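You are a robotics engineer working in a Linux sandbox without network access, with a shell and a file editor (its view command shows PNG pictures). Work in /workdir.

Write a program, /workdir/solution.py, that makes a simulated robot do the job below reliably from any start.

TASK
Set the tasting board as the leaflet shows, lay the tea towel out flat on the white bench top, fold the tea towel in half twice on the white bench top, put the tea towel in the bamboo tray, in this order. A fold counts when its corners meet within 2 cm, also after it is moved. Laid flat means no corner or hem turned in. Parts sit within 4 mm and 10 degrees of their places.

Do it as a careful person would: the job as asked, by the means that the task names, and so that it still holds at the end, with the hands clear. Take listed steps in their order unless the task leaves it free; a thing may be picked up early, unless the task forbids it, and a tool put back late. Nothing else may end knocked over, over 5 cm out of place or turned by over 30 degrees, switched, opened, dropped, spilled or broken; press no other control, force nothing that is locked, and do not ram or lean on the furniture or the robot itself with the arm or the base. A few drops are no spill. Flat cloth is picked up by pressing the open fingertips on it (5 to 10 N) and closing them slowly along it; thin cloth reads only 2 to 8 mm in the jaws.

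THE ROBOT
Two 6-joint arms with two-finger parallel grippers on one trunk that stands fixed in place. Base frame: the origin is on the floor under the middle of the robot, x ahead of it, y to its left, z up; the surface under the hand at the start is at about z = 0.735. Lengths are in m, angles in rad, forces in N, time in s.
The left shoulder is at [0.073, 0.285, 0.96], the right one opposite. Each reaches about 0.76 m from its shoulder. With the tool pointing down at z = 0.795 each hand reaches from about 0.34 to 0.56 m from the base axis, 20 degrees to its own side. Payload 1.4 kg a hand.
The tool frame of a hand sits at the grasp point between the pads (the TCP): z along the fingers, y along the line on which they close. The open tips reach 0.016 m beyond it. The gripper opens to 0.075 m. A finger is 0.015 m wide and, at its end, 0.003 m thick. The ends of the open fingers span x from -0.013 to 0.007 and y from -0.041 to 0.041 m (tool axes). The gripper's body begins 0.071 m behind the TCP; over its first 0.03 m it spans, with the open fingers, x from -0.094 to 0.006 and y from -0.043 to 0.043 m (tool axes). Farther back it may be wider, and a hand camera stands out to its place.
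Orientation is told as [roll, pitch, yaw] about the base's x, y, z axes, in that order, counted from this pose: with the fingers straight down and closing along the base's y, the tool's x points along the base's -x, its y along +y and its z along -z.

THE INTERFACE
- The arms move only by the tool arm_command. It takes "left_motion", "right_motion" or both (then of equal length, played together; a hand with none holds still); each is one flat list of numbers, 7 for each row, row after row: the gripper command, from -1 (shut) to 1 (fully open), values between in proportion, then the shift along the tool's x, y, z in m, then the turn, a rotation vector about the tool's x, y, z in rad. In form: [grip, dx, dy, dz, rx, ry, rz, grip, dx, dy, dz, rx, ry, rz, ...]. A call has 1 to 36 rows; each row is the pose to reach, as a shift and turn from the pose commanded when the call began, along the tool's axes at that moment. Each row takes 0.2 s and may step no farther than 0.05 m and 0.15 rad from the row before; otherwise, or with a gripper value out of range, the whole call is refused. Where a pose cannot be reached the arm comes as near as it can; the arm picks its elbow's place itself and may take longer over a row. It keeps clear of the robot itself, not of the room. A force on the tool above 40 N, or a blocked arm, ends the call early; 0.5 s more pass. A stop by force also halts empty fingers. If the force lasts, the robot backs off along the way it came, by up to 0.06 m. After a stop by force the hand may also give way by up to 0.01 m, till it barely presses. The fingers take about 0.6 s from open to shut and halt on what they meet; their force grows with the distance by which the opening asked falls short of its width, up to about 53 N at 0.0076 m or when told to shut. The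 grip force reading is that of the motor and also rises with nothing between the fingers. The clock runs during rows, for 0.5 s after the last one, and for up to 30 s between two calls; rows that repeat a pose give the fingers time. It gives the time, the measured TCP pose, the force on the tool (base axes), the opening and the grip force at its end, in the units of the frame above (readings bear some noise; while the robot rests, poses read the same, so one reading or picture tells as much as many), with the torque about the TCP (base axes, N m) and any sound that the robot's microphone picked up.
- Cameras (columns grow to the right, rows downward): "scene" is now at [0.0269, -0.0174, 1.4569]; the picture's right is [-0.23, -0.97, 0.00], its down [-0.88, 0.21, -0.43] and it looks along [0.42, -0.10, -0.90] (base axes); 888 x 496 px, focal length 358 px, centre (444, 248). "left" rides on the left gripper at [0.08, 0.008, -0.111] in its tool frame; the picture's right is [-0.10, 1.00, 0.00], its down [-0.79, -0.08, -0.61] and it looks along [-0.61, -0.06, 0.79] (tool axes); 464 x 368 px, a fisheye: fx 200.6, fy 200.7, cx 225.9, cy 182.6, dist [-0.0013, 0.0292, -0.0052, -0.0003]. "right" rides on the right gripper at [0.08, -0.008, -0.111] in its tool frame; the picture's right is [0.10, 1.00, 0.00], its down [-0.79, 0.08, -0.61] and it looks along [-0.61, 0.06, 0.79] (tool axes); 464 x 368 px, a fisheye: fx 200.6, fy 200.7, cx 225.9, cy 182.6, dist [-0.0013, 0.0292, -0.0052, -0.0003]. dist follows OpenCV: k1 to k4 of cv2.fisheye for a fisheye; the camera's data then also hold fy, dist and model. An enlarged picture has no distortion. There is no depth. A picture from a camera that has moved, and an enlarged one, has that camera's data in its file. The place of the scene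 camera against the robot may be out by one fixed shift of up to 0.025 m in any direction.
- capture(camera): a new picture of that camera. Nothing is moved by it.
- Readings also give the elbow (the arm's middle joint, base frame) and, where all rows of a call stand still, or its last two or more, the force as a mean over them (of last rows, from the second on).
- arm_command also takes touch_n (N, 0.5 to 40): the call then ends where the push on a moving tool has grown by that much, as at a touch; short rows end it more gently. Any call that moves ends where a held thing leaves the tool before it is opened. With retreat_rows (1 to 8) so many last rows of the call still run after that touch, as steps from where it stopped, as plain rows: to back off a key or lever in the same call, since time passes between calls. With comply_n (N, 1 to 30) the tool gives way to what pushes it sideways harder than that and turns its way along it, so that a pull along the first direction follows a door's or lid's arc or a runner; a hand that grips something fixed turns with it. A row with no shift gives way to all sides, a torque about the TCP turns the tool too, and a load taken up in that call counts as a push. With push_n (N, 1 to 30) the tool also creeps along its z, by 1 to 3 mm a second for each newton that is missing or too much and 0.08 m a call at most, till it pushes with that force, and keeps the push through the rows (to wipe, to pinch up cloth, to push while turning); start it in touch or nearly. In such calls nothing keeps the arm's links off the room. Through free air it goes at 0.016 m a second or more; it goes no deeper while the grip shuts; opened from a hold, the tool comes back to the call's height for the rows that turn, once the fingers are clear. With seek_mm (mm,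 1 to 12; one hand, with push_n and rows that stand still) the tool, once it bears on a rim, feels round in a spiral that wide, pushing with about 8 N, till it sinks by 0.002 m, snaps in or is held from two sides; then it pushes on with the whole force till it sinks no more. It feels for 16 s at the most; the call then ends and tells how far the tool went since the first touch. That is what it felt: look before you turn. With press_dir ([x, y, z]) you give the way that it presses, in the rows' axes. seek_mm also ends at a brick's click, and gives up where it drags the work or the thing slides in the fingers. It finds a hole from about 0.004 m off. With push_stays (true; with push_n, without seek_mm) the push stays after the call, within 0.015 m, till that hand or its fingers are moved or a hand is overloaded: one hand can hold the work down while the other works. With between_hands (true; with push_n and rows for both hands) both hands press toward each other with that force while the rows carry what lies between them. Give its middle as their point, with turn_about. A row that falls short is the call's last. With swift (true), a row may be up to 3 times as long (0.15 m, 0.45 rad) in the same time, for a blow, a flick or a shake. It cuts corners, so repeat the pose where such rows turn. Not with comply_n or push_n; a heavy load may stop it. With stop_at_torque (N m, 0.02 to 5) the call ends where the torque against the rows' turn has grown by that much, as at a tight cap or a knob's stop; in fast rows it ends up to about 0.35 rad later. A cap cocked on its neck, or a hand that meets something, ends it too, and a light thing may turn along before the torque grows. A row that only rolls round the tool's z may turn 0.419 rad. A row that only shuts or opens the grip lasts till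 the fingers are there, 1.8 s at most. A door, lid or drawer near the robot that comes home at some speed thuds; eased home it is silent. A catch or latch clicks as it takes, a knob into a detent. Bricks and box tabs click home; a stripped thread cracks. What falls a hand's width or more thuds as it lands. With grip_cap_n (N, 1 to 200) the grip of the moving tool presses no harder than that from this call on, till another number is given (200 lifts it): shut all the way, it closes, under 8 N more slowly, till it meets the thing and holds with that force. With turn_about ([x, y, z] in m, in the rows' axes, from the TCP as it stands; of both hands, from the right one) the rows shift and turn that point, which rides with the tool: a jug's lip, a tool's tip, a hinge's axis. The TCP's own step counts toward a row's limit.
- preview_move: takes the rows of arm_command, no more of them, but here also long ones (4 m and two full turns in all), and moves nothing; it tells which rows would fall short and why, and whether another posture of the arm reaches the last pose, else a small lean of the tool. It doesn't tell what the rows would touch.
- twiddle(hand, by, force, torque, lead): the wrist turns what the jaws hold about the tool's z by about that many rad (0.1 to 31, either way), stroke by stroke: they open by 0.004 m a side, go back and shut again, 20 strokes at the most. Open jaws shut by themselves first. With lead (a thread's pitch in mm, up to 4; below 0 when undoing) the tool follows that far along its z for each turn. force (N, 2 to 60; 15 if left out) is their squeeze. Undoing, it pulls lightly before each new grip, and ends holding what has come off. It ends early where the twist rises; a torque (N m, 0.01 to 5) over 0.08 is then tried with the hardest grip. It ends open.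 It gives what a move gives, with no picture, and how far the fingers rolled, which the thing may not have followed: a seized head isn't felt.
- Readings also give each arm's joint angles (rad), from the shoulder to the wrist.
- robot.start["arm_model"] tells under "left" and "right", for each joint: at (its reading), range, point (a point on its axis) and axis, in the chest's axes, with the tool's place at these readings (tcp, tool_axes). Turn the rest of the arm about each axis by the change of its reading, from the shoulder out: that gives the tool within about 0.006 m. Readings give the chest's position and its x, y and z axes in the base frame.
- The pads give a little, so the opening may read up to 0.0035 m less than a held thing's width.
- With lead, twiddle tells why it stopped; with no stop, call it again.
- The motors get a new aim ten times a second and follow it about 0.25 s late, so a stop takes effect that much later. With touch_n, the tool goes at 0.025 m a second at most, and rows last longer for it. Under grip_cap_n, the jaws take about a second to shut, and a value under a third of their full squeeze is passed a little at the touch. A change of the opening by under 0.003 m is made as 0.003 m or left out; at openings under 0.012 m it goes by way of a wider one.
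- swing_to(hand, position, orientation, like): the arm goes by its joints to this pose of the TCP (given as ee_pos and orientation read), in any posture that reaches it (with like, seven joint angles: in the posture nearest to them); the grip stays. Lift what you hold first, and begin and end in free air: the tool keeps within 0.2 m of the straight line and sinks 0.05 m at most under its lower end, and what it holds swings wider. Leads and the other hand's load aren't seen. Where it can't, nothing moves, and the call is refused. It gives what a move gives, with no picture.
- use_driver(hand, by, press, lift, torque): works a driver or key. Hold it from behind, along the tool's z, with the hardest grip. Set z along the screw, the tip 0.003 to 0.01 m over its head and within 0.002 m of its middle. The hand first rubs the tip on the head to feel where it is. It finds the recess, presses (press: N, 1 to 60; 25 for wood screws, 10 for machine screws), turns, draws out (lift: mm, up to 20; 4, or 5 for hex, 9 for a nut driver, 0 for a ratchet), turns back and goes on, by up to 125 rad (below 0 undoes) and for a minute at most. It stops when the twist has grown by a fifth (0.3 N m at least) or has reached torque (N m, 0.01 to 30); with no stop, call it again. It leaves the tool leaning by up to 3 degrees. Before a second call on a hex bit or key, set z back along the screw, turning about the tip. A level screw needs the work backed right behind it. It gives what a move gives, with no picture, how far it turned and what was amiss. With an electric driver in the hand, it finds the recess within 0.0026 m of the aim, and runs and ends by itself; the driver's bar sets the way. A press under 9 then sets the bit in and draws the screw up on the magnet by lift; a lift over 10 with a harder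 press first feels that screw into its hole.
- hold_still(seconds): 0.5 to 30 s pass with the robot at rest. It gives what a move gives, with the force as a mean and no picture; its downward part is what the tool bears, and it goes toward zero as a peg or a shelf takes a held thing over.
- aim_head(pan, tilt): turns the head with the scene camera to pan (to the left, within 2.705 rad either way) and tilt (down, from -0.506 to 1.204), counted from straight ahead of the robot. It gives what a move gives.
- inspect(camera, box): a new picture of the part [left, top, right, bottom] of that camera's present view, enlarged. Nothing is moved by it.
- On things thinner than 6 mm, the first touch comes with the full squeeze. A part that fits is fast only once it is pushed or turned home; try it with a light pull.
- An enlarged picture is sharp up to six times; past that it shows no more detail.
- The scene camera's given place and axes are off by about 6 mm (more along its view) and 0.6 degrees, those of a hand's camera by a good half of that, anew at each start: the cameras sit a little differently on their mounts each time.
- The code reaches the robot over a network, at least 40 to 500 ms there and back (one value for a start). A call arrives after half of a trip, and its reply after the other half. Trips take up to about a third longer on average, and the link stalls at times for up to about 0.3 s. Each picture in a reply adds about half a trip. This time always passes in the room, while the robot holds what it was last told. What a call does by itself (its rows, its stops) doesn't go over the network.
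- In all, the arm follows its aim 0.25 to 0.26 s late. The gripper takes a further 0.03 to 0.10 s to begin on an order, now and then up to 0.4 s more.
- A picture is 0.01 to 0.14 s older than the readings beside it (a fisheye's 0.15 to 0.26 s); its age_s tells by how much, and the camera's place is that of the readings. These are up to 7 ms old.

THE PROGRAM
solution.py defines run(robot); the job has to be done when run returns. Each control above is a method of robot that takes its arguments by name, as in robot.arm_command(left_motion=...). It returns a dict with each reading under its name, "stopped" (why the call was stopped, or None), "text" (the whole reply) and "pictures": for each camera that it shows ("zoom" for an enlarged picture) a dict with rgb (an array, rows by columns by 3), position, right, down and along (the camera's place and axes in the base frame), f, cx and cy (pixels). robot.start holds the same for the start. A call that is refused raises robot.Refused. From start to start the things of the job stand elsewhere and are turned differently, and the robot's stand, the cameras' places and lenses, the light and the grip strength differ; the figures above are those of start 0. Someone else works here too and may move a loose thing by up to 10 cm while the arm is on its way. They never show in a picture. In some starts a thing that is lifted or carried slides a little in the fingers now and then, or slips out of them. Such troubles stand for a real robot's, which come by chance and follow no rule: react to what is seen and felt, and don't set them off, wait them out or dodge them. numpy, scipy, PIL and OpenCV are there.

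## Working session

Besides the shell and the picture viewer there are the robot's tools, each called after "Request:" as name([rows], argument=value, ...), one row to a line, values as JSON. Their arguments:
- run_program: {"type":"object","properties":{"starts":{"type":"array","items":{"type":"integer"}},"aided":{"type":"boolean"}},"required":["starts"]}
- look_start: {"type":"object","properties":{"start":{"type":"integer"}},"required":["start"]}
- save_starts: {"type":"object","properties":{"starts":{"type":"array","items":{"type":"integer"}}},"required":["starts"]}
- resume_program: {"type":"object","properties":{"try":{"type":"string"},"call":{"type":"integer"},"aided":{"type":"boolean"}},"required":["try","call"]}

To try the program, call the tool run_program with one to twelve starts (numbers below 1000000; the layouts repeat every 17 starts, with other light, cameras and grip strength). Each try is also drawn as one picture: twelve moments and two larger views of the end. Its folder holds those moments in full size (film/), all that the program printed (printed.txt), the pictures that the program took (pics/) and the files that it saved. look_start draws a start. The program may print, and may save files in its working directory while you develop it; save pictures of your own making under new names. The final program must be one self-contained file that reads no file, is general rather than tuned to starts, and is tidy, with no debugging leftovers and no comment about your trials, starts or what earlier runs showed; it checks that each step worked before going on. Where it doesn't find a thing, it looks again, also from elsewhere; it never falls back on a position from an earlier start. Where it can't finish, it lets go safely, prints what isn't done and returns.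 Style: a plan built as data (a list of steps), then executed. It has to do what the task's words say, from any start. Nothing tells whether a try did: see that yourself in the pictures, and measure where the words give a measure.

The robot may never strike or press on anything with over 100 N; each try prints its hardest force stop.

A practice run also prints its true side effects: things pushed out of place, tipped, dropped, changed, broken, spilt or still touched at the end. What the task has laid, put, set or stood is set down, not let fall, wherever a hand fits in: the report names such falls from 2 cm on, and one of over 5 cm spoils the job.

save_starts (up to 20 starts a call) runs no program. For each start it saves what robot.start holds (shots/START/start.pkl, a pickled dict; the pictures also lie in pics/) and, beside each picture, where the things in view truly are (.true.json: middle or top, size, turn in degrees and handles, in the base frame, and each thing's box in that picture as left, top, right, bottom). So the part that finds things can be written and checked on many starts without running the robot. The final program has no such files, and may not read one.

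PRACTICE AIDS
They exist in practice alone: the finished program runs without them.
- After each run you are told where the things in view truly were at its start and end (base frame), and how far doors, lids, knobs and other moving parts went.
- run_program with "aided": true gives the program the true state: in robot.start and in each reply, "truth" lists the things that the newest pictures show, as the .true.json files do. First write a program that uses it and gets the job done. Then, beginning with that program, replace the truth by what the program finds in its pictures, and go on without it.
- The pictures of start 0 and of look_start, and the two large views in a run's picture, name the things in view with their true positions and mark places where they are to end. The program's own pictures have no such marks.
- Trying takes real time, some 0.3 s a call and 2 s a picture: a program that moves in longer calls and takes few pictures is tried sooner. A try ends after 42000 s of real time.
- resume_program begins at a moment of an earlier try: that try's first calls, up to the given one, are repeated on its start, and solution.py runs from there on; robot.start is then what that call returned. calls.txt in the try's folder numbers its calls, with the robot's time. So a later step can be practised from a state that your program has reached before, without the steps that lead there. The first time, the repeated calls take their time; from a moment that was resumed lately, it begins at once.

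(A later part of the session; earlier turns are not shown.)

```bash
cd /workdir
cat src/g_tea.py src/d_space.py
```

```text
# ---------------------------------------------------------------- setting the board

Grasp = namedtuple("Grasp", "ease hand lean take put")  # take, put: the tool's yaw at both ends
LEANS = (0.0, 0.12, 0.25, 0.38, 0.5, 0.62)
YAWS = np.radians(np.arange(0, 360, 10))
PART_GRIP = 20.0


def holding(kind, place, yaw, lean):
    """The tool's pose when it holds a part that stands in this place."""
    R = tool_axes(yaw, lean)
    return Pose(place.p + UP * kind.held_at - R[:, 2] * (TIP - kind.sunk), R)


def open_for(kind, taking):
    return min(kind.width + (0.024 if taking else 0.012), FULL_OPENING)


def ease_table(job, hand, kind, place, taking, without=None):
    """How well a hand can hold a part in a place, for each lean and each yaw from the part's own."""
    room, cloth = Room(job.blocks(without)), Room(b for b in job.cloth_blocks if norm(b.pose.p - place.p) < 0.12)
    balls = hand_balls(open_for(kind, taking))
    sight = np.array([[0.08 * share, 0, -0.111 * share, 0.0] for share in (0.25, 0.4, 0.55, 0.7)])
    cone, body = sight + np.outer([0.022, 0.018, 0.014, 0.009], [0, 0, 0, 1]), Room(ROBOT_BLOCKS)
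    table = np.full((len(LEANS), len(YAWS)), -9.0)
    for (i, lean), (j, turn) in itertools.product(enumerate(LEANS), enumerate(YAWS)):
        askew = abs(math.sin(turn)) if kind is POT else 0.0
        tool = holding(kind, place, place.yaw + turn, lean)
        reach = min(job.rig.slack(hand, tool), job.rig.slack(hand, tool.shifted(0.045 * UP)) + 0.15) / 0.7
        if askew > 0.58 or reach < 0:
            continue
        clear = min(room.gap(tool, balls) / 0.013, room.gap(tool, sight) / 0.01 + 0.5,
                    body.gap(tool.shifted(0.05 * UP), cone) / 0.02 + 0.6)
        cost = 0.5 * lean ** 2 + 0.15 * lean + 0.3 * askew ** 2 + 0.03 * abs(wrap(place.yaw + turn - facing_out(hand, tool.p)))
        cost += 12 * min(max(0.006 - cloth.gap(tool, balls), 0), 0.03)
        cost += sum(0.3 for who, tried in job.failed
                    if who == hand and norm(tried.p - tool.p) < 0.03 and norm(rotvec(tried.R.T @ tool.R)) < 0.3)
        if clear > 0.1:
            table[i, j] = min(reach, clear, 1.0) - cost
    return table


def best_grasp(hand, kind, start, takes, goal, puts):
    """The best way for one hand to move a part, from the ease tables at both ends."""
    pairs = np.minimum(takes[:, :, None], puts[:, None, :]) + 0.3 * (takes[:, :, None] + puts[:, None, :])
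    if kind is POT:
        pairs = np.where(np.eye(len(YAWS), dtype=bool), pairs, -99.0)
    i, j, k = np.unravel_index(pairs.argmax(), pairs.shape)
    return Grasp(min(takes[i, j], puts[i, k]), hand, LEANS[i], start.yaw + YAWS[j], goal.yaw + YAWS[k])


def free_spots(job, kind, without=None):
    """Places on the bare bench with room for a part and the fingers."""
    room = Room(job.blocks(without) + job.cloth_blocks)
    grid = lifted(list(itertools.product(np.arange(0.24, 0.6, 0.04), np.arange(-0.6, 0.61, 0.04))), BENCH_Z)
    need = 0.075 if kind is POT else 0.055
    return [p for p, free in zip(grid, room.distance(grid)) if free > need and job.in_open(p, 0.06)]


def plan_move(job, part, goal):
    """A grasp that takes a part to its goal, or to a stop on the bench from where another grasp does."""
    kind = part.kind
    takes = {hand: ease_table(job, hand, kind, part.pose, True, part) for hand in SIDES}
    puts = {hand: ease_table(job, hand, kind, goal, False, part) for hand in SIDES}
    direct = max(best_grasp(hand, kind, part.pose, takes[hand], goal, puts[hand]) for hand in SIDES)
    best = (direct.ease + 0.15, direct, None)
    if direct.ease < 0.25:
        spots = sorted(free_spots(job, kind, part), key=lambda p: sum(
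            min(abs(norm(p[:2] - shoulder(hand)[:2]) - 0.38) + 0.1 * (ease.max() < 0.3) * 9 for hand, ease in end.items())
            for end in (takes, puts)) + 0.1 * norm(p - part.pose.p))
        for spot, yaw in itertools.product(spots[:6], np.arange(8) * np.pi / 4 if kind is POT else [0.0]):
            stop = upright(spot, yaw)
            there = {hand: ease_table(job, hand, kind, stop, True, part) for hand in SIDES}
            first = max(best_grasp(hand, kind, part.pose, takes[hand], stop, there[hand]) for hand in SIDES)
            second = max(best_grasp(hand, kind, stop, there[hand], goal, puts[hand]) for hand in SIDES)
            best = max(best, (min(first.ease, second.ease), first, stop), key=lambda option: option[0])
    if best[1].ease < -2:
        raise Trouble(f"no hand can move the {kind.name}")
    return best[1:]


def fit_in_hand_view(job, hand, view, kind, edges, guess, *slacks):
    """A part's pose in an enlarged picture by a hand's camera; a later (shift, tilt) counts if it fits clearly better."""
    reach = (0.06 if kind is POT else 0.035) + 1.5 * slacks[-1][0]
    close = job.rig.zoom(hand, view, guess(UP * kind.height * 0.6) + reach * np.concatenate([np.eye(3), -np.eye(3)]))
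    fits = [fit_part(edges, close, guess, shift, tilt, job.finger_mask(hand, close)) for shift, tilt in slacks]
    fit = max(enumerate(fits), key=lambda each: each[1].share - 0.1 * each[0])[1]
    dbg("shares", *[each.share for each in fits])
    if fit.share < 0.45:
        raise Trouble(f"the hand's camera doesn't show the {kind.name} clearly")
    if kind is POT:
        return spout_turn(close, fit.pose, np.arange(-0.6, 0.61, 0.1)), close
    return fit.pose, close


def sight_part(job, hand, part, far):
    """Sets a hand right by a standing part as its camera sees it."""
    view, kind, guess = job.hand_view(hand), part.kind, part.pose
    if far:
        if hand not in job.sighted:
            with contextlib.suppress(Trouble):
                job.sight_board(hand, view, job.on_board())
        lift = guess.p[2] - BENCH_Z
        view.pose = view.pose.shifted(-UP * lift)
        spots = spots_of(kind, view, guess.p, 0.1)
        view.pose = view.pose.shifted(UP * lift)
        spot = min(spots, key=lambda s: norm(s - guess.p[:2]), default=guess.p[:2])
        if norm(spot - guess.p[:2]) < 0.045:
            guess = Pose(at(spot, guess.p[2]), guess.R)
    seen, close = fit_in_hand_view(job, hand, view, kind, kind.edges, guess, (0.01, 0.04) if far else (0.004, 0.015))
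    dbg("part seen", (seen.p - part.pose.p) * 1e3, np.degrees(rotvec(seen.R @ part.pose.R.T)))
    if norm(seen.p[:2] - part.pose.p[:2]) > 0.04 or abs(wrap(seen.yaw - part.pose.yaw)) > 0.3:
        raise Trouble(f"the {kind.name} isn't where it was")
    job.rig.register(hand, [view, close], Pose(seen.p, turn_between(UP, seen.R[:, 2])), upright(part.pose.p))


def take(job, part, grasp):
    rig, hand, kind = job.rig, grasp.hand, part.kind
    tool = holding(kind, part.pose, grasp.take, grasp.lean)
    job.failed.append((hand, tool))
    job.come_to({hand: drawn_in(rig, hand, tool.shifted(UP * (0.06 if kind is POT else 0.05)))}, open_for(kind, True))
    sight_part(job, hand, part, True)
    above = tool.shifted(UP * (kind.height - kind.held_at + kind.sunk + 0.008))
    rig.move({hand: [drawn_in(rig, hand, above, 0.0)]}, pace=0.015)
    sight_part(job, hand, part, False)
    rig.move({hand: [above.toward(tool, 0.3), tool]}, pace=0.008)
    for _ in range(3):
        sight_part(job, hand, part, False)
        if norm(rig.pose(hand).p - tool.p) < 0.0022:
            break
        rig.settle(hand, tool)
    dbg("at grasp", tool.inverse()(rig.pose(hand).p) * 1e3)
    rig.grip([hand], kind.width + 0.005)
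    rig.grip([hand], 0.0, grip_cap_n=PART_GRIP)
    rig.grip([hand], 0.0, rows=3)
    dbg("width", rig.width(hand), rig.state[hand + "_finger_force"])
    if abs(rig.width(hand) - kind.width) > 0.005:
        raise Trouble(f"the fingers missed the {kind.name}")
    standing = part.pose if kind is POT else upright(part.pose.p, grasp.take)
    job.held[hand] = Part(kind, rig.pose(hand).inverse() @ standing)
    job.loose = [other for other in job.loose if other is not part]
    job.failed.pop()


def sight_held(job, hand, view, edges):
    """Finds how the part sits in the fingers; gives its pose in the room."""
    rig, (kind, held) = job.rig, job.held[hand]
    if rig.width(hand) < kind.width - 0.008:
        raise Trouble(f"the {kind.name} has slipped out")
    seen, _ = fit_in_hand_view(job, hand, view, kind, edges, rig.pose(hand) @ held, (0.0015, 0.015), (0.006, 0.12))
    job.held[hand] = Part(kind, rig.pose(hand).inverse() @ seen)
    dbg("held", (job.held[hand].pose.p - held.p) * 1e3, np.degrees(rotvec(job.held[hand].pose.R @ held.R.T)))
    return seen


def tool_for(job, hand, place):
    """The tool's pose that has the held part in this place."""
    return place @ job.held[hand].pose.inverse()


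def carry(job, hand, place):
    """Takes the held part low over the other things to a place."""
    rig, (kind, held) = job.rig, job.held[hand]
    body = np.concatenate([kind.body[::8], POT_LIMBS[:, :3]]) if kind is POT else kind.body[::8]
    balls = np.concatenate([hand_balls(kind.width), np.insert(held(body), 3, 0.002, axis=1)])
    tool = tool_for(job, hand, place)
    way = way_over(rig, hand, tool.at_height(max(tool.p[2], rig.pose(hand).p[2] + 0.015)), balls,
                   Room(job.blocks() + job.cloth_blocks))
    rig.move({hand: way[:1]}, pace=0.015)
    rig.move({hand: way[1:]})


def let_go(job, hand):
    rig, kind = job.rig, job.held.pop(hand).kind
    rig.grip([hand], open_for(kind, False), rows=2)
    rig.move({hand: [drawn_in(rig, hand, rig.pose(hand).shifted(0.028 * UP), 0.0)]}, pace=0.012)


def stand_on_bench(job, hand, place):
    rig = job.rig
    carry(job, hand, place.shifted(0.02 * UP))
    with contextlib.suppress(Trouble):
        sight_held(job, hand, job.hand_view(hand), job.held[hand].kind.edges)
    rig.move({hand: [tool_for(job, hand, place.shifted(0.012 * UP))]}, pace=0.015)
    for depth in (0.006, 0.012, 0.018):
        tool = tool_for(job, hand, place.shifted(-depth * UP))
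        rig.move({hand: [tool]}, pace=0.004)
        if rig.pose(hand).p[2] > tool.p[2] + 0.004:
            break
    let_go(job, hand)


def seat_pose(job, seat):
    """Where a part belongs now; the lid goes by the pot as it stands."""
    if seat.kind is LID:
        return job.board @ upright(at(job.placed["teapot"].p, seat.place.p[2]))
    return job.board @ seat.place


def misfit(seen, place):
    """A part's distance from its place, its height over it and its tilt."""
    return norm((seen.p - place.p)[:2]), seen.p[2] - place.p[2], math.acos(min(seen.R[2, 2], 1.0))


def yaw_for_seat(job, grasp, seat):
    """The best yaw of the tool for putting the held part in its seat."""
    place = seat_pose(job, seat)
    eases = ease_table(job, grasp.hand, seat.kind, place, False)[LEANS.index(grasp.lean)]
    if seat.kind is POT:
        turn = tool_yaw(tool_for(job, grasp.hand, place)) - place.yaw
        eases = np.where(np.abs(wrap(YAWS - turn)) < YAWS[1], eases, -9)
    if eases.max() < -2:
        raise Trouble("the board has been moved out of this grasp's reach")
    return place.yaw + YAWS[eases.argmax()]


def set_in_seat(job, grasp, seat):
    """Lowers the held part into its seat by eye."""
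    rig, hand, kind, yaw = job.rig, grasp.hand, seat.kind, grasp.put

    def goal(height):
        place = seat_pose(job, seat)
        return upright(place.p + height * UP, place.yaw if kind is POT else yaw)

    def tool_over(height):
        """The tool's pose for the part at this height, as upright as the arm can have it."""
        now = rig.pose(hand) @ job.held[hand].pose
        tools = [tool_for(job, hand, Pose(goal(height).p, now.toward(goal(height), share).R)) for share in (1, 0.5, 0)]
        return next((tool for tool in tools if rig.slack(hand, tool) > 0.02), tools[-1])

    carry(job, hand, goal(kind.drop + 0.02))
    sunk = False
    for attempt in range(16):
        view = job.hand_view(hand)
        if not sunk or kind is CUP:
            sight_held(job, hand, view, kind.seated_edges if kind is LID else kind.edges)
        if job.sight_board(hand, view, job.on_board() + [Part(kind, rig.pose(hand) @ job.held[hand].pose)]):
            yaw = yaw_for_seat(job, grasp, seat)
            carry(job, hand, goal(kind.drop + 0.02))
            continue
        seen = rig.pose(hand) @ job.held[hand].pose
        off, height, tilt = misfit(seen, goal(0))
        dbg("seat", sunk, (seen.p - goal(0).p) * 1e3, np.degrees(tilt), np.degrees(wrap(seen.yaw - goal(0).yaw)))
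        if height < 0.0018 and off < 0.003:
            return
        sunk = not sunk and height < kind.drop + 0.007 and off < kind.play * (1 + attempt / 16)
        if sunk:
            rig.settle(hand, rig.pose(hand).shifted(-(height + 0.002) * UP), sink=True)
        else:
            rig.settle(hand, tool_over(kind.drop + (0.004 if attempt else 0.006)))
    raise Trouble(f"the {kind.name} doesn't go into its place")


def place_part(job, seat):
    """Puts a loose part of the right kind in a seat and checks how it sits."""
    if seat.name in job.placed:
        return
    for _ in range(3):
        job.survey()
        goal = seat_pose(job, seat)
        parts = [part for part in job.loose if part.kind is seat.kind]
        if not parts:
            raise Trouble(f"no loose {seat.kind.name} is in view")
        part = min(parts, key=lambda p: norm(p.pose.p - goal.p))
        grasp, stop = plan_move(job, part, goal)
        dbg("grasp", seat.name, *grasp, stop and stop.p)
        take(job, part, grasp)
        if stop is None:
            break
        stand_on_bench(job, grasp.hand, stop if seat.kind is POT else upright(stop.p, grasp.put))
    else:
        raise Trouble(f"the {seat.kind.name} can't be brought to its place")
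    hand = grasp.hand
    set_in_seat(job, grasp, seat)
    guess = job.rig.pose(hand) @ job.held[hand].pose
    let_go(job, hand)
    view = job.hand_view(hand)
    job.sight_board(hand, view, job.on_board() + [Part(seat.kind, guess)])
    seen, _ = fit_in_hand_view(job, hand, view, seat.kind, seat.kind.seated_edges, guess, (0.0015, 0.015), (0.005, 0.1))
    off, height, tilt = misfit(seen, job.board @ seat.place)
    turn = abs(wrap(seen.yaw - job.board.yaw)) if seat.kind is POT else 0.0
    dbg("PLACED", seat.name, (job.board.inverse()(seen.p) - seat.place.p) * 1e3, np.degrees(tilt), np.degrees(turn))
    if off > 0.0033 or height > 0.0025 or tilt > 0.1 or turn > 0.12:
        raise Trouble(f"the {seat.kind.name} doesn't sit right")
    job.placed[seat.name] = job.board.inverse() @ levelled(seen, (job.board @ seat.place).p[2])
# ---------------------------------------------------------------- room for the hands

# An upright block from the bench to its top, with its corners rounded by a radius that adds to its size.
Block = namedtuple("Block", "pose half radius top")
ROBOT_BLOCKS = [Block(upright([-0.04, 0, 0]), np.array([0.2, 0.425]), 0.0, 0.85),
                *(Block(upright(shoulder(hand)), np.zeros(2), 0.08, 1.05) for hand in SIDES)]


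def hand_balls(opening):
    """Balls (x, y, z, radius) in the tool's axes that stand for the fingers, the gripper and its camera."""
    balls = [(x, side * (opening / 2 + 0.002 + 0.06 * back), TIP - 0.003 - back, 0.003 + 0.06 * back)
             for side in (-1, 1) for back in (0.0, 0.01, 0.02, 0.032, 0.044, 0.056)
             for x in np.linspace(0.003, -0.005 - back, 2 + int(back / 0.012))]
    balls += [(x, side * (opening / 2 + 0.004), -0.047, 0.009) for side in (-1, 1) for x in (-0.072, -0.087)]
    balls += [(x, y, -0.085, 0.016) for x in (-0.08, -0.044, -0.008) for y in (-0.03, 0.0, 0.03)]
    balls += [(-0.044, 0, -0.125, 0.04), (-0.044, 0, -0.175, 0.05), (0.08, 0, -0.111, 0.018), (0.035, 0, -0.135, 0.012)]
    return np.array(balls)


def robot_mask(rig, view):
    """The part of a picture that the robot's base, arms and hands take up."""
    cube = np.array(list(itertools.product((-1, 1), repeat=3)))
    clouds = [cube * [0.165, 0.43, 0.05] + [0, 0, 0.8]]
    for hand in SIDES:
        tool, joints, _ = arm_at(hand, joints_for(hand, rig.reading(hand)))
        links = [*joints[1:5], tool([-0.044, 0, -0.09])]
        clouds += [np.concatenate([a + 0.045 * cube, b + 0.045 * cube]) for a, b in zip(links, links[1:])]
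        clouds += [tool(ball[:3] + ball[3] * cube) for ball in hand_balls(rig.width(hand))]
    return view.covered(clouds, 2)


class Room:
    """Blocks to keep clear of."""

    def __init__(self, blocks):
        self.blocks = list(blocks)
        self.middles = np.array([block.pose.p[:2] for block in self.blocks]).reshape(-1, 1, 2)
        self.axes = np.array([block.pose.R[:2, :2] for block in self.blocks]).reshape(-1, 2, 2)
        self.halves = np.array([block.half for block in self.blocks]).reshape(-1, 1, 2)
        self.radii, self.tops = np.array([block[2:] for block in self.blocks]).reshape(-1, 2).T[..., None]

    def distance(self, points):
        outside = np.abs((points[:, :2] - self.middles) @ self.axes) - self.halves
        beside = norm(np.maximum(outside, 0)) + np.minimum(outside.max(-1), 0) - self.radii
        return np.maximum(beside, points[:, 2] - self.tops).min(0, initial=1.0)

    def gap(self, tool, balls):
        """The least distance of balls that ride on the tool."""
        return (self.distance(tool(balls[:, :3])) - balls[:, 3]).min()


def arms_gap(poses, balls):
    """How much room to spare the two hands, and the forearms behind them, leave each other in these poses."""
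    gaps = []
    for cloud, margin in ((balls, 0.02), (HULL, 0.014)):
        left, right = (poses[hand](cloud[:, :3]) for hand in SIDES)
        gaps.append((norm(left[:, None] - right) - cloud[:, 3:] - cloud[:, 3]).min() - margin)
    left, right = (np.linspace(*arm_at(hand, joints_for(hand, poses[hand]))[1][[2, 4]], 7) for hand in SIDES)
    return min(*gaps, norm(left[:, None] - right).min() - 0.13)


def facing_out(hand, point):
    """The heading from a shoulder to a point."""
    return bearing(np.asarray(point)[:2] - shoulder(hand)[:2])


def tool_yaw(pose):
    return wrap(bearing(pose.R[:, 1]) - np.pi / 2)


def drawn_in(rig, hand, pose, least=0.2):
    """The pose, brought toward the shoulder, or else away from the robot, as far as it takes for the arm to reach it."""
    out = at(heading(facing_out(hand, pose.p)), 0)
    shifts = [*np.outer(np.arange(0, 0.2, 0.005), -out), *np.outer(np.arange(0.01, 0.1, 0.01), [1, 0, 0]),
              *np.outer(np.arange(0.02, 0.2, 0.02), out)]
    return next((pose.shifted(by) for by in shifts if rig.slack(hand, pose.shifted(by)) > least), pose)


def way_round(rig, hand, a, b):
    """Poses from a to b round the shoulder, with the wrist turning the way that it can."""
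    ends = []
    for pose in (a, b):
        out = facing_out(hand, pose.p)
        ends.append([out, norm((pose.p - shoulder(hand))[:2]), wrap(tool_yaw(pose) - out), pose.p[2]])
    ends = np.array(ends)
    tilts = [Pose(np.zeros(3), rot(-UP * tool_yaw(pose)) @ pose.R) for pose in (a, b)]
    count = max(2, math.ceil(norm(b.p - a.p) / 0.028), math.ceil(norm(rotvec(a.R.T @ b.R)) / 0.1),
                math.ceil(abs(ends[1, 2] - ends[0, 2]) / 0.2))
    way = []
    for share in np.arange(1, count) / count:
        out, radius, turn, z = ends[0] + share * (ends[1] - ends[0])
        place = at(shoulder(hand)[:2] + radius * heading(out), z)
        way.append(drawn_in(rig, hand, Pose(place, rot(UP * (out + turn)) @ tilts[0].toward(tilts[1], share).R), 0.05))
    return way + [b]


def way_over(rig, hand, b, balls, room, spare=0.014):
    """The lowest way that rises from where the hand is, keeps clear of the room and ends straight over b."""
    a = rig.pose(hand)
    for z in np.arange(max(a.p[2], b.p[2]), max(a.p[2], b.p[2]) + 0.2, 0.005):
        up, over = (drawn_in(rig, hand, pose.at_height(z), 0.02) for pose in (a, b))
        way = way_round(rig, hand, up, over)
        ends = min(room.gap(up, balls), room.gap(over, balls), spare)
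        if ends > 0.4 * spare and all(room.gap(pose, balls) >= ends - 0.001 for pose in way):
            break
    return [up, *way]
```

```bash
cd /workdir; cat src/e_find.py; sed -n 1,60p src/d_things.py
```

```text
# ---------------------------------------------------------------- finding the things

Part = namedtuple("Part", "kind pose")
Seat = namedtuple("Seat", "name kind place")  # place: in the board's axes
SEATS = [Seat("teapot", POT, upright(at(POT_SEAT, -SEAT_DEPTH))),
         Seat("lid", LID, upright(at(POT_SEAT, -SEAT_DEPTH + 0.041))),
         *(Seat(f"cup {k + 1}", CUP, upright(at(seat, -SEAT_DEPTH))) for k, seat in enumerate(CUP_SEATS))]
WORK_MIDDLE = np.array([0.4, 0.0])


def is_wood(view):
    return (view.warm > 0.07) & (view.green < -0.02) & (view.red < 0.06)


def is_bare(view):
    return (np.abs(view.warm) < 0.04) & (np.abs(view.green) < 0.025) & (view.light > 0.5)


def is_clay(view):
    return view.red > 0.07


def is_glaze(view):
    return (view.green > 0.025) & (view.teal < 0.03)


def is_cloth(view):
    return view.teal > 0.05


def beyond_edge(slab, half, points):
    """How far points lie outside a rectangle, seen from above (below 0: inside)."""
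    return (np.abs((np.asarray(points)[..., :2] - slab.p[:2]) @ slab.R[:2, :2]) - half).max(-1)


def slab_corners(slab, half, margin=0.0):
    return slab(lifted((half + margin) * np.array([[-1, -1], [1, -1], [1, 1], [-1, 1]]), 0.0))


def levelled(pose, z):
    return upright(at(pose.p, z), pose.yaw)


def find_bench(view, robot_mask):
    chart = Chart(WORK_MIDDLE, 1.1, 0.008)
    top = chart.draw(view, (is_bare(view) | is_cloth(view) | is_wood(view)) & ~robot_mask) > 0.5
    green = chart.draw(view, (view.green > 0.03) & ~is_cloth(view) & ~robot_mask) > 0.5
    evidence = sum(blobs(opened(top, 2), 1)[:1]) - 3.0 * opened(green, 4)
    rough, score = find_slab(chart, evidence, BENCH_HALF, np.radians(np.arange(-90, 90, 3)), 0.0)
    if score < 0.2:
        raise Trouble("the white bench top isn't in view")
    bench = fit_pose([view], bench_edges, rough, [0.05, 0.05, 0, 0, 0, 0.15], [0.06, 0.04, 0.03, 0.02, 0.01],
                     [robot_mask.astype(np.float32)]).pose
    return upright(bench.p, bench.yaw + np.pi * (bench.R[:, 0] @ bench.p < 0))


def wood_evidence(view, chart):
    return chart.draw(view, np.where(is_wood(view), 1.0, -1.0 * is_bare(view)))


def not_board(view):
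    """What may hide the board: the dark hand, clay, glaze and cloth."""
    dark = (view.light < 0.5) & (view.warm < 0.07)
    return grown(opened(dark & (view.light < 0.33) | is_clay(view) | (view.green > 0.03), 1), 1).astype(np.float32)


def board_in_scene(rig, view, tray):
    """The board's pose by the scene camera, its real height as that camera sees it, and the enlarged picture."""
    chart = Chart(WORK_MIDDLE, 0.65, 0.005, BOARD_Z)
    evidence = wood_evidence(view, chart)
    if tray:
        evidence[beyond_edge(tray, TRAY_HALF, chart.points) < 0.02] = -1
    rough, score = find_slab(chart, evidence, BOARD_HALF, np.radians(np.arange(0, 180, 6)))
    if score < 0.2:
        raise Trouble("the tasting board isn't in view")
    corners = slab_corners(rough, BOARD_HALF, 0.02)
    close = rig.zoom("scene", view, np.concatenate([corners, corners + 0.06 * UP]))
    hidden, fits = [not_board(close)], []
    for yaw in (0, np.pi):
        guess = rough @ upright(np.zeros(3), yaw)
        fit = fit_pose([close], board_edges, guess, [0.02, 0.02, 0.02, 0.008, 0.008, 0.1],
                       [0.012, 0.006, 0.003, 0.0015, 0.001], hidden)
        fits.append((fit.share + clay_or_glaze(close, fit.pose), fit))
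    fit = max(fits, key=lambda f: f[0])[1]
    if fit.share < 0.45:
        raise Trouble("the tasting board doesn't show clearly")
    return fit.pose, close


def clay_or_glaze(view, board):
    """How much of the pot and the cups shows where they would stand on a board in this pose."""
    tops = [(seat.kind, view.project((board @ seat.place)(UP * seat.kind.height))) for seat in SEATS]
    return sum(0.2 * float(sample(is_glaze(view) if kind is CUP else is_clay(view), uv)) for kind, uv in tops)


def find_leaflet(view, bench, board):
    """The block that the leaflet's stand takes up, from the brown pictures on it; None if it doesn't show."""
    chart = Chart(board.p, 0.55, 0.004)
    prints = opened(ndimage.binary_fill_holes(chart.draw(view, view.warm > 0.05) > 0.5), 2)
    prints &= beyond_edge(board, BOARD_HALF, chart.points) > 0.03
    prints &= beyond_edge(bench, BENCH_HALF, chart.points) < 0.0
    back = bench.R[:, 0]
    patches = [chart.points[blob] for blob in blobs(prints, 0.0025 / chart.cell ** 2)]
    patches = [p for p in patches if (p.mean(0) - board.p) @ back > 0.08 and len(p) * chart.cell ** 2 < 0.035]
    if len(patches) < 2:
        return None
    points = np.concatenate(patches)
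    facing = max((at(heading(bearing(back) + turn), 0) for turn in np.arange(-0.6, 0.6, 0.02)),
                 key=lambda d: (points @ d).min() - points.mean(0) @ d)
    front = (points @ facing).min()
    row = points[points @ facing < front + 0.1] @ np.cross(UP, facing)
    middle = (front + 0.085) * facing + (row.min() + row.max()) / 2 * np.cross(UP, facing)
    return Block(upright(at(middle, BENCH_Z), bearing(facing)), np.array([0.095, 0.22]), 0.0, BENCH_Z + 0.27)


def find_tray(view, middle, reach, others):
    """The tray's pose in a view, and how much of it showed; others: blocks that it can't be."""
    chart = Chart(middle, reach, 0.005, TRAY_RIM_Z - 0.005)
    evidence = wood_evidence(view, chart)
    for block in others:
        evidence[beyond_edge(block.pose, block.half, chart.points) < 0.02] = -1
    rough, score = find_slab(chart, evidence, TRAY_HALF, np.radians(np.arange(-45, 45, 5)))
    fit = fit_pose([view], tray_edges, rough.at_height(TRAY_RIM_Z), [0.01, 0.01, 0.005, 0.01, 0.01, 0.1],
                   [0.012, 0.006, 0.003], [not_board(view)])
    return fit.pose, score if fit.share > 0.4 else 0.0


def spots_of(kind, view, middle, reach):
    """Where parts of a kind may stand, going by their colour and size."""
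    if kind is CUP:
        chart = Chart(middle, reach, 0.002, BENCH_Z + CUP.height)
        return round_spots(chart, chart.draw(view, is_glaze(view)), 0.017, 0.027, 0.4)
    chart = Chart(middle, reach, 0.002, BENCH_Z + (0.03 if kind is POT else 0.01))
    clay = closed(chart.draw(view, is_clay(view)) > 0.5, 2)
    clay = ndimage.binary_fill_holes(clay)
    return round_spots(chart, clay, *((0.028, 0.038, 0.62) if kind is POT else (0.018, 0.027, 0.62)))


def fit_part(edges, view, guess, shift, tilt, hidden=None):
    reaches = [r for r in (0.012, 0.007, 0.004, 0.003) if r < 1.6 * np.max(shift)] + [0.002, 0.001, 0.0007]
    return fit_pose([view], edges, guess, [*np.broadcast_to(shift, 3), tilt, tilt, 0.0], reaches, [hidden])


def spout_turn(view, pot, turns):
    """The pot's pose, turned about its axis so that its handle and spout lie on those in the picture."""
    clay = is_clay(view) | (view.light < 0.1) & (view.red > 0.05)
    centre = view.project(pot(UP * 0.025))
    scale = view.focal[0] / norm(pot.p - view.pose.p)
    rows, columns = np.indices(clay.shape)
    near = (np.hypot(columns - centre[0], rows - centre[1]) < 0.06 * scale) & ~view.covered([pot(POT_BODY)], 2)
    evidence = (np.where(clay, 1.0, -1.0 * (view.light > 0.33)) * near).astype(np.float32)

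    def overlap(turn):
        mask = np.zeros(clay.shape, np.uint8)
        balls = (pot @ upright(np.zeros(3), turn))(POT_LIMBS[:, :3])
        radii = POT_LIMBS[:, 3] * view.focal[0] / ((balls - view.pose.p) @ view.pose.R[:, 2])
        for uv, radius in zip(np.round(view.project(balls) * 8).astype(int), radii):
            cv2.circle(mask, tuple(map(int, uv)), int(radius * 8), 1, -1, cv2.LINE_8, 3)
        return cv2.sumElems(cv2.bitwise_and(evidence, evidence, mask=mask))[0]

    best = max(turns, key=overlap)
    best = max(best + np.arange(-0.05, 0.051, 0.01), key=overlap)
    return pot @ upright(np.zeros(3), best)


def seats_filled(view, board):
    """The seats in which the right part stands, going by an enlarged picture of the board."""
    filled = []
    for seat in SEATS:
        place = board @ seat.place
        if seat.kind is LID:
            mouth = sample(view.light, view.project(place(turned([(8, 10), (13, 10)])))).mean()
            belly = np.percentile(sample(view.light, view.project(place(turned([(24, 4)])))), 70)
            there = SEATS[0] in filled and mouth > 0.62 * belly
        else:
            fit = fit_part(seat.kind.seated_edges, view, place, [0.003, 0.003, 0.0005], 0.02)
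            there = fit.share > 0.45 and norm(fit.pose.p - place.p) < 0.003
            if there and seat.kind is POT:
                there = abs(wrap(spout_turn(view, fit.pose, np.arange(-3.1, 3.2, 0.1)).yaw - place.yaw)) < 0.14
        if there:
            filled.append(seat)
    return filled
# ---------------------------------------------------------------- the things

# The board's own axes: origin in the middle of its top, the cup row on the -y side.
BOARD_HALF, BOARD_THICK, SEAT_DEPTH = np.array([0.1, 0.075]), 0.016, 0.005
BOARD_Z = BENCH_Z + BOARD_THICK
POT_SEAT = np.array([0.0, 0.036])
CUP_SEATS = np.array([[-0.0673, -0.0405], [0.0, -0.0405], [0.0673, -0.0405]])
POT_SEAT_RADIUS, CUP_SEAT_RADIUS = 0.0228, 0.0158
TRAY_HALF, TRAY_RIM_Z, TRAY_FLOOR_Z = np.array([0.1075, 0.1075]), BENCH_Z + 0.022, BENCH_Z + 0.004
BENCH_HALF = np.array([0.36, 0.6])


def slab_edges(eye, half, thick, corner=0.006, measure="warm"):
    """The outline of a slab whose top is at its origin."""
    edges = []
    for axis, sign in itertools.product((0, 1), (-1, 1)):
        out = sign * np.eye(3)[axis]
        along = np.cross(UP, out)
        foot = -thick if eye @ out > half[axis] else 0.0
        run = np.linspace(-1, 1, 30)[:, None] * (half[1 - axis] - corner)
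        edges.append(Edge(out * half[axis] + run * along + UP * foot,
                          np.tile(along, (30, 1)), np.tile(out, (30, 1)), measure, 0.03))
    return edges


def board_edges(eye, reach):
    edges = slab_edges(eye, BOARD_HALF, BOARD_THICK)
    if reach < 0.005:
        edges.append(ring(POT_SEAT_RADIUS, 0.0, "-light", 0.012, POT_SEAT))
        edges += [ring(CUP_SEAT_RADIUS, 0.0, "-light", 0.012, seat, 36) for seat in CUP_SEATS]
    return edges


def tray_edges(eye, reach):
    return slab_edges(eye, TRAY_HALF, TRAY_RIM_Z - BENCH_Z, 0.02)


def bench_edges(eye, reach):
    """The bench's outline; for the finer fits only its near part, which the camera sees best."""
    edges = slab_edges(eye, BENCH_HALF, 0.025, 0.02, "-green")
    return edges if reach > 0.035 else [part_of(edge, norm((edge.points - eye)[:, :2]) < 0.8) for edge in edges
                                        if norm((edge.points - eye)[:, :2]).min() < 0.8]


def turned(profile):
    """Points on the round body with this profile of (radius, height), given in mm."""
    circle = heading(np.arange(90) * 2 * np.pi / 90)
    return np.concatenate([lifted(circle * r / 1000, z / 1000) for r, z in profile])


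def tube(knots):
    """Balls (x, y, z, radius) along a line of (x, z, radius), given in mm."""
    knots = np.array(knots) / 1000
    steps = np.linspace(0, len(knots) - 1, 4 * len(knots))
    x, z, radius = (np.interp(steps, np.arange(len(knots)), column) for column in knots.T)
    return np.stack([x, 0 * x, z, radius], 1)


# A part's own axes: origin in the middle of its foot; the pot's spout points along -x.
CUP_BODY = turned([(14.5, 0), (22, 18), (24.3, 26), (25, 35)])
```

```bash
cd /workdir; wc -l src/*.py; cat dev/x2.py; cat dev/variants.py; cat src/z_plan.py
```

```text
   113 src/a_base.py
   299 src/b_arm.py
   267 src/c_view.py
   106 src/d_space.py
   117 src/d_things.py
   182 src/e_find.py
   229 src/f_world.py
   285 src/g_tea.py
   172 src/h_cloth.py
   369 src/i_hands.py
   343 src/j_towel.py
   231 src/k_folds.py
    77 src/z_plan.py
  2790 total
import os
START=int(os.getcwd().rsplit('start',1)[1].split('_')[0]) if 'start' in os.getcwd() else 0
RUN=int(os.path.basename(os.getcwd())[:3]) if 'start' in os.getcwd() else 0
V=dict(crease_in=0.005,last=True,rows=12,press2=0.0,peek=False,rise=0.0,hold=1.0,dip=0.03,crimp=(0.042,0.022),iron_end=0.005,backs=(0.006,0.025),neat=0.025,under=0.045,hover=0.004,over=0.048,folds=[],f1={},f2={},tea=True,skip=0,stop=99,limit=7000,redo=1)
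VARIANTS={}
exec(open('/workdir/dev/variants.py').read())
V.update(VARIANTS.get(START,{})); V.update(VARIANTS.get(('run',RUN),{}))
class TimeUp(Exception): pass
_look=look_at_towel
def look_at_towel(job,layers=1):
    c=_look(job,layers)
    if 'start' in os.getcwd() and _time.time()-_S['t0']>V['limit']: raise TimeUp
    return c
def report(name,ok):
    t=_towel()
    if t:
        C=np.array(t['own_corners']); d=(np.sort(norm(C[:,None]-C)[np.triu_indices(4,1)])*1000).round().astype(int)
        txt=f"{name[:9]} {'' if ok else 'FAILED'} {t.get('lies_open')} {d[:2] if d[-1]>200 else d[-3:]} t={_time.time()-_S['t0']:.0f}"
        print(txt) if name in('spread','fold_once','fold_again','check_tray') else dbg('PRINT',txt)
def main(robot):
    job=Job(robot); dbg('V',START,V); number=0; redo=V['redo']; names=[s.name for s in PLAN]
    while number<len(PLAN) and number<=V['stop']:
        step=PLAN[number]
        if step.action is place_part and not V['tea'] or 0<number<V['skip']: number+=1; continue
        dbg('STEP',step.name)
        if V['skip'] and number:
            job.place=choose_place(job); job.folds=[np.array(f,float) for f in V['folds']]; V['skip']=0
            for hand in SIDES: tune(job,hand)
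        try: ok=carry_out(job,step)
        except TimeUp: print('time up in',step.name); break
        if number>5: report(step.action.__name__,ok)
        if ok or step.action is place_part: number+=1
        elif step.redo and redo: redo-=1; number=names.index(step.redo)
        else: break
V.update(src='037_start220',folds=[],steps=['spread'],limit=2000,backs=(0.025,),last=False,neat=0.04)
_fa=flaws_among
def flaws_among(gaps,leeway):
    _S['k']=_S.get('k',0)+1
    return {2:gaps[2]} if _S['k']==1 else {0:gaps[0]._replace(cut=0.012)} if _S['k']==2 else {}
# ---------------------------------------------------------------- the plan

def get_ready(job):
    with contextlib.suppress(Trouble, AttributeError):
        job.rig.call("aim_head", pan=0.0, tilt=1.05)
    job.survey()


def finish(job):
    job.park()


def let_go_safely(job):
    """Sets down what the hands hold and lifts them clear."""
    rig = job.rig
    shut = [hand for hand in SIDES if hand not in job.held and rig.opening[hand] < 0.001]
    if job.place and shut:
        put_cloth_down(job, shut)
    for hand in SIDES:
        if hand in job.held and rig.width(hand) > job.held[hand].kind.width - 0.008:
            kind, held = job.held[hand]
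            now = rig.pose(hand) @ held
            spots = [p for p in free_spots(job, kind) if rig.slack(hand, tool_for(job, hand, Pose(p, now.R))) > 0.3]
            stand_on_bench(job, hand, upright(min(spots, key=lambda p: norm(p - now.p), default=at(now.p, BENCH_Z)), now.yaw))
        job.held.pop(hand, None)
        if rig.pose(hand).p[2] < 0.885:
            rig.grip([hand], min(max(rig.width(hand) + 0.01, rig.opening[hand]), FULL_OPENING))
            rig.move({hand: job.rising(hand)})


# A step is tried so many times. Where it finds the work before it undone, the plan goes back to the step named by redo.
Step = namedtuple("Step", "name action arguments tries redo", defaults=((), 3, None))
SPREAD = "lay the towel out flat"
PLAN = [
    Step("look the bench over", get_ready),
    *(Step(f"put the {seat.name} in its place", place_part, (seat,), 6) for seat in SEATS),
    Step(SPREAD, spread, tries=40),
    Step("fold the towel in half", fold_once, redo=SPREAD),
    Step("press the crease flat", press_crease, redo=SPREAD),
    Step("turn the towel lengthwise", turn_lengthwise, redo=SPREAD),
    Step("fold the towel in half again", fold_again, redo=SPREAD),
    Step("turn the towel to the tray", turn_to_tray, redo=SPREAD),
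    Step("put the towel in the tray", put_in_tray, tries=4, redo=SPREAD),
    Step("check the towel in the tray", check_tray, redo=SPREAD),
    Step("take the hands clear", finish),
]
FRESH_STARTS = 6


def carry_out(job, step):
    for _ in range(step.tries):
        try:
            step.action(job, *step.arguments)
            return True
        except Trouble as trouble:
            print(f"{step.name}: {trouble}")
            with contextlib.suppress(Trouble):
                let_go_safely(job)
            if isinstance(trouble, Undone):
                break
    return False


def run(robot):
    job, names = Job(robot), [step.name for step in PLAN]
    number, fresh_starts = 0, FRESH_STARTS
    while number < len(PLAN):
        step = PLAN[number]
        dbg("STEP", step.name)
        if carry_out(job, step):
            number += 1
        elif step.redo and fresh_starts:
            number, fresh_starts = names.index(step.redo), fresh_starts - 1
        else:
            print("Not done:", "; ".join(names[number:]))
            return
    print("Done.")
```

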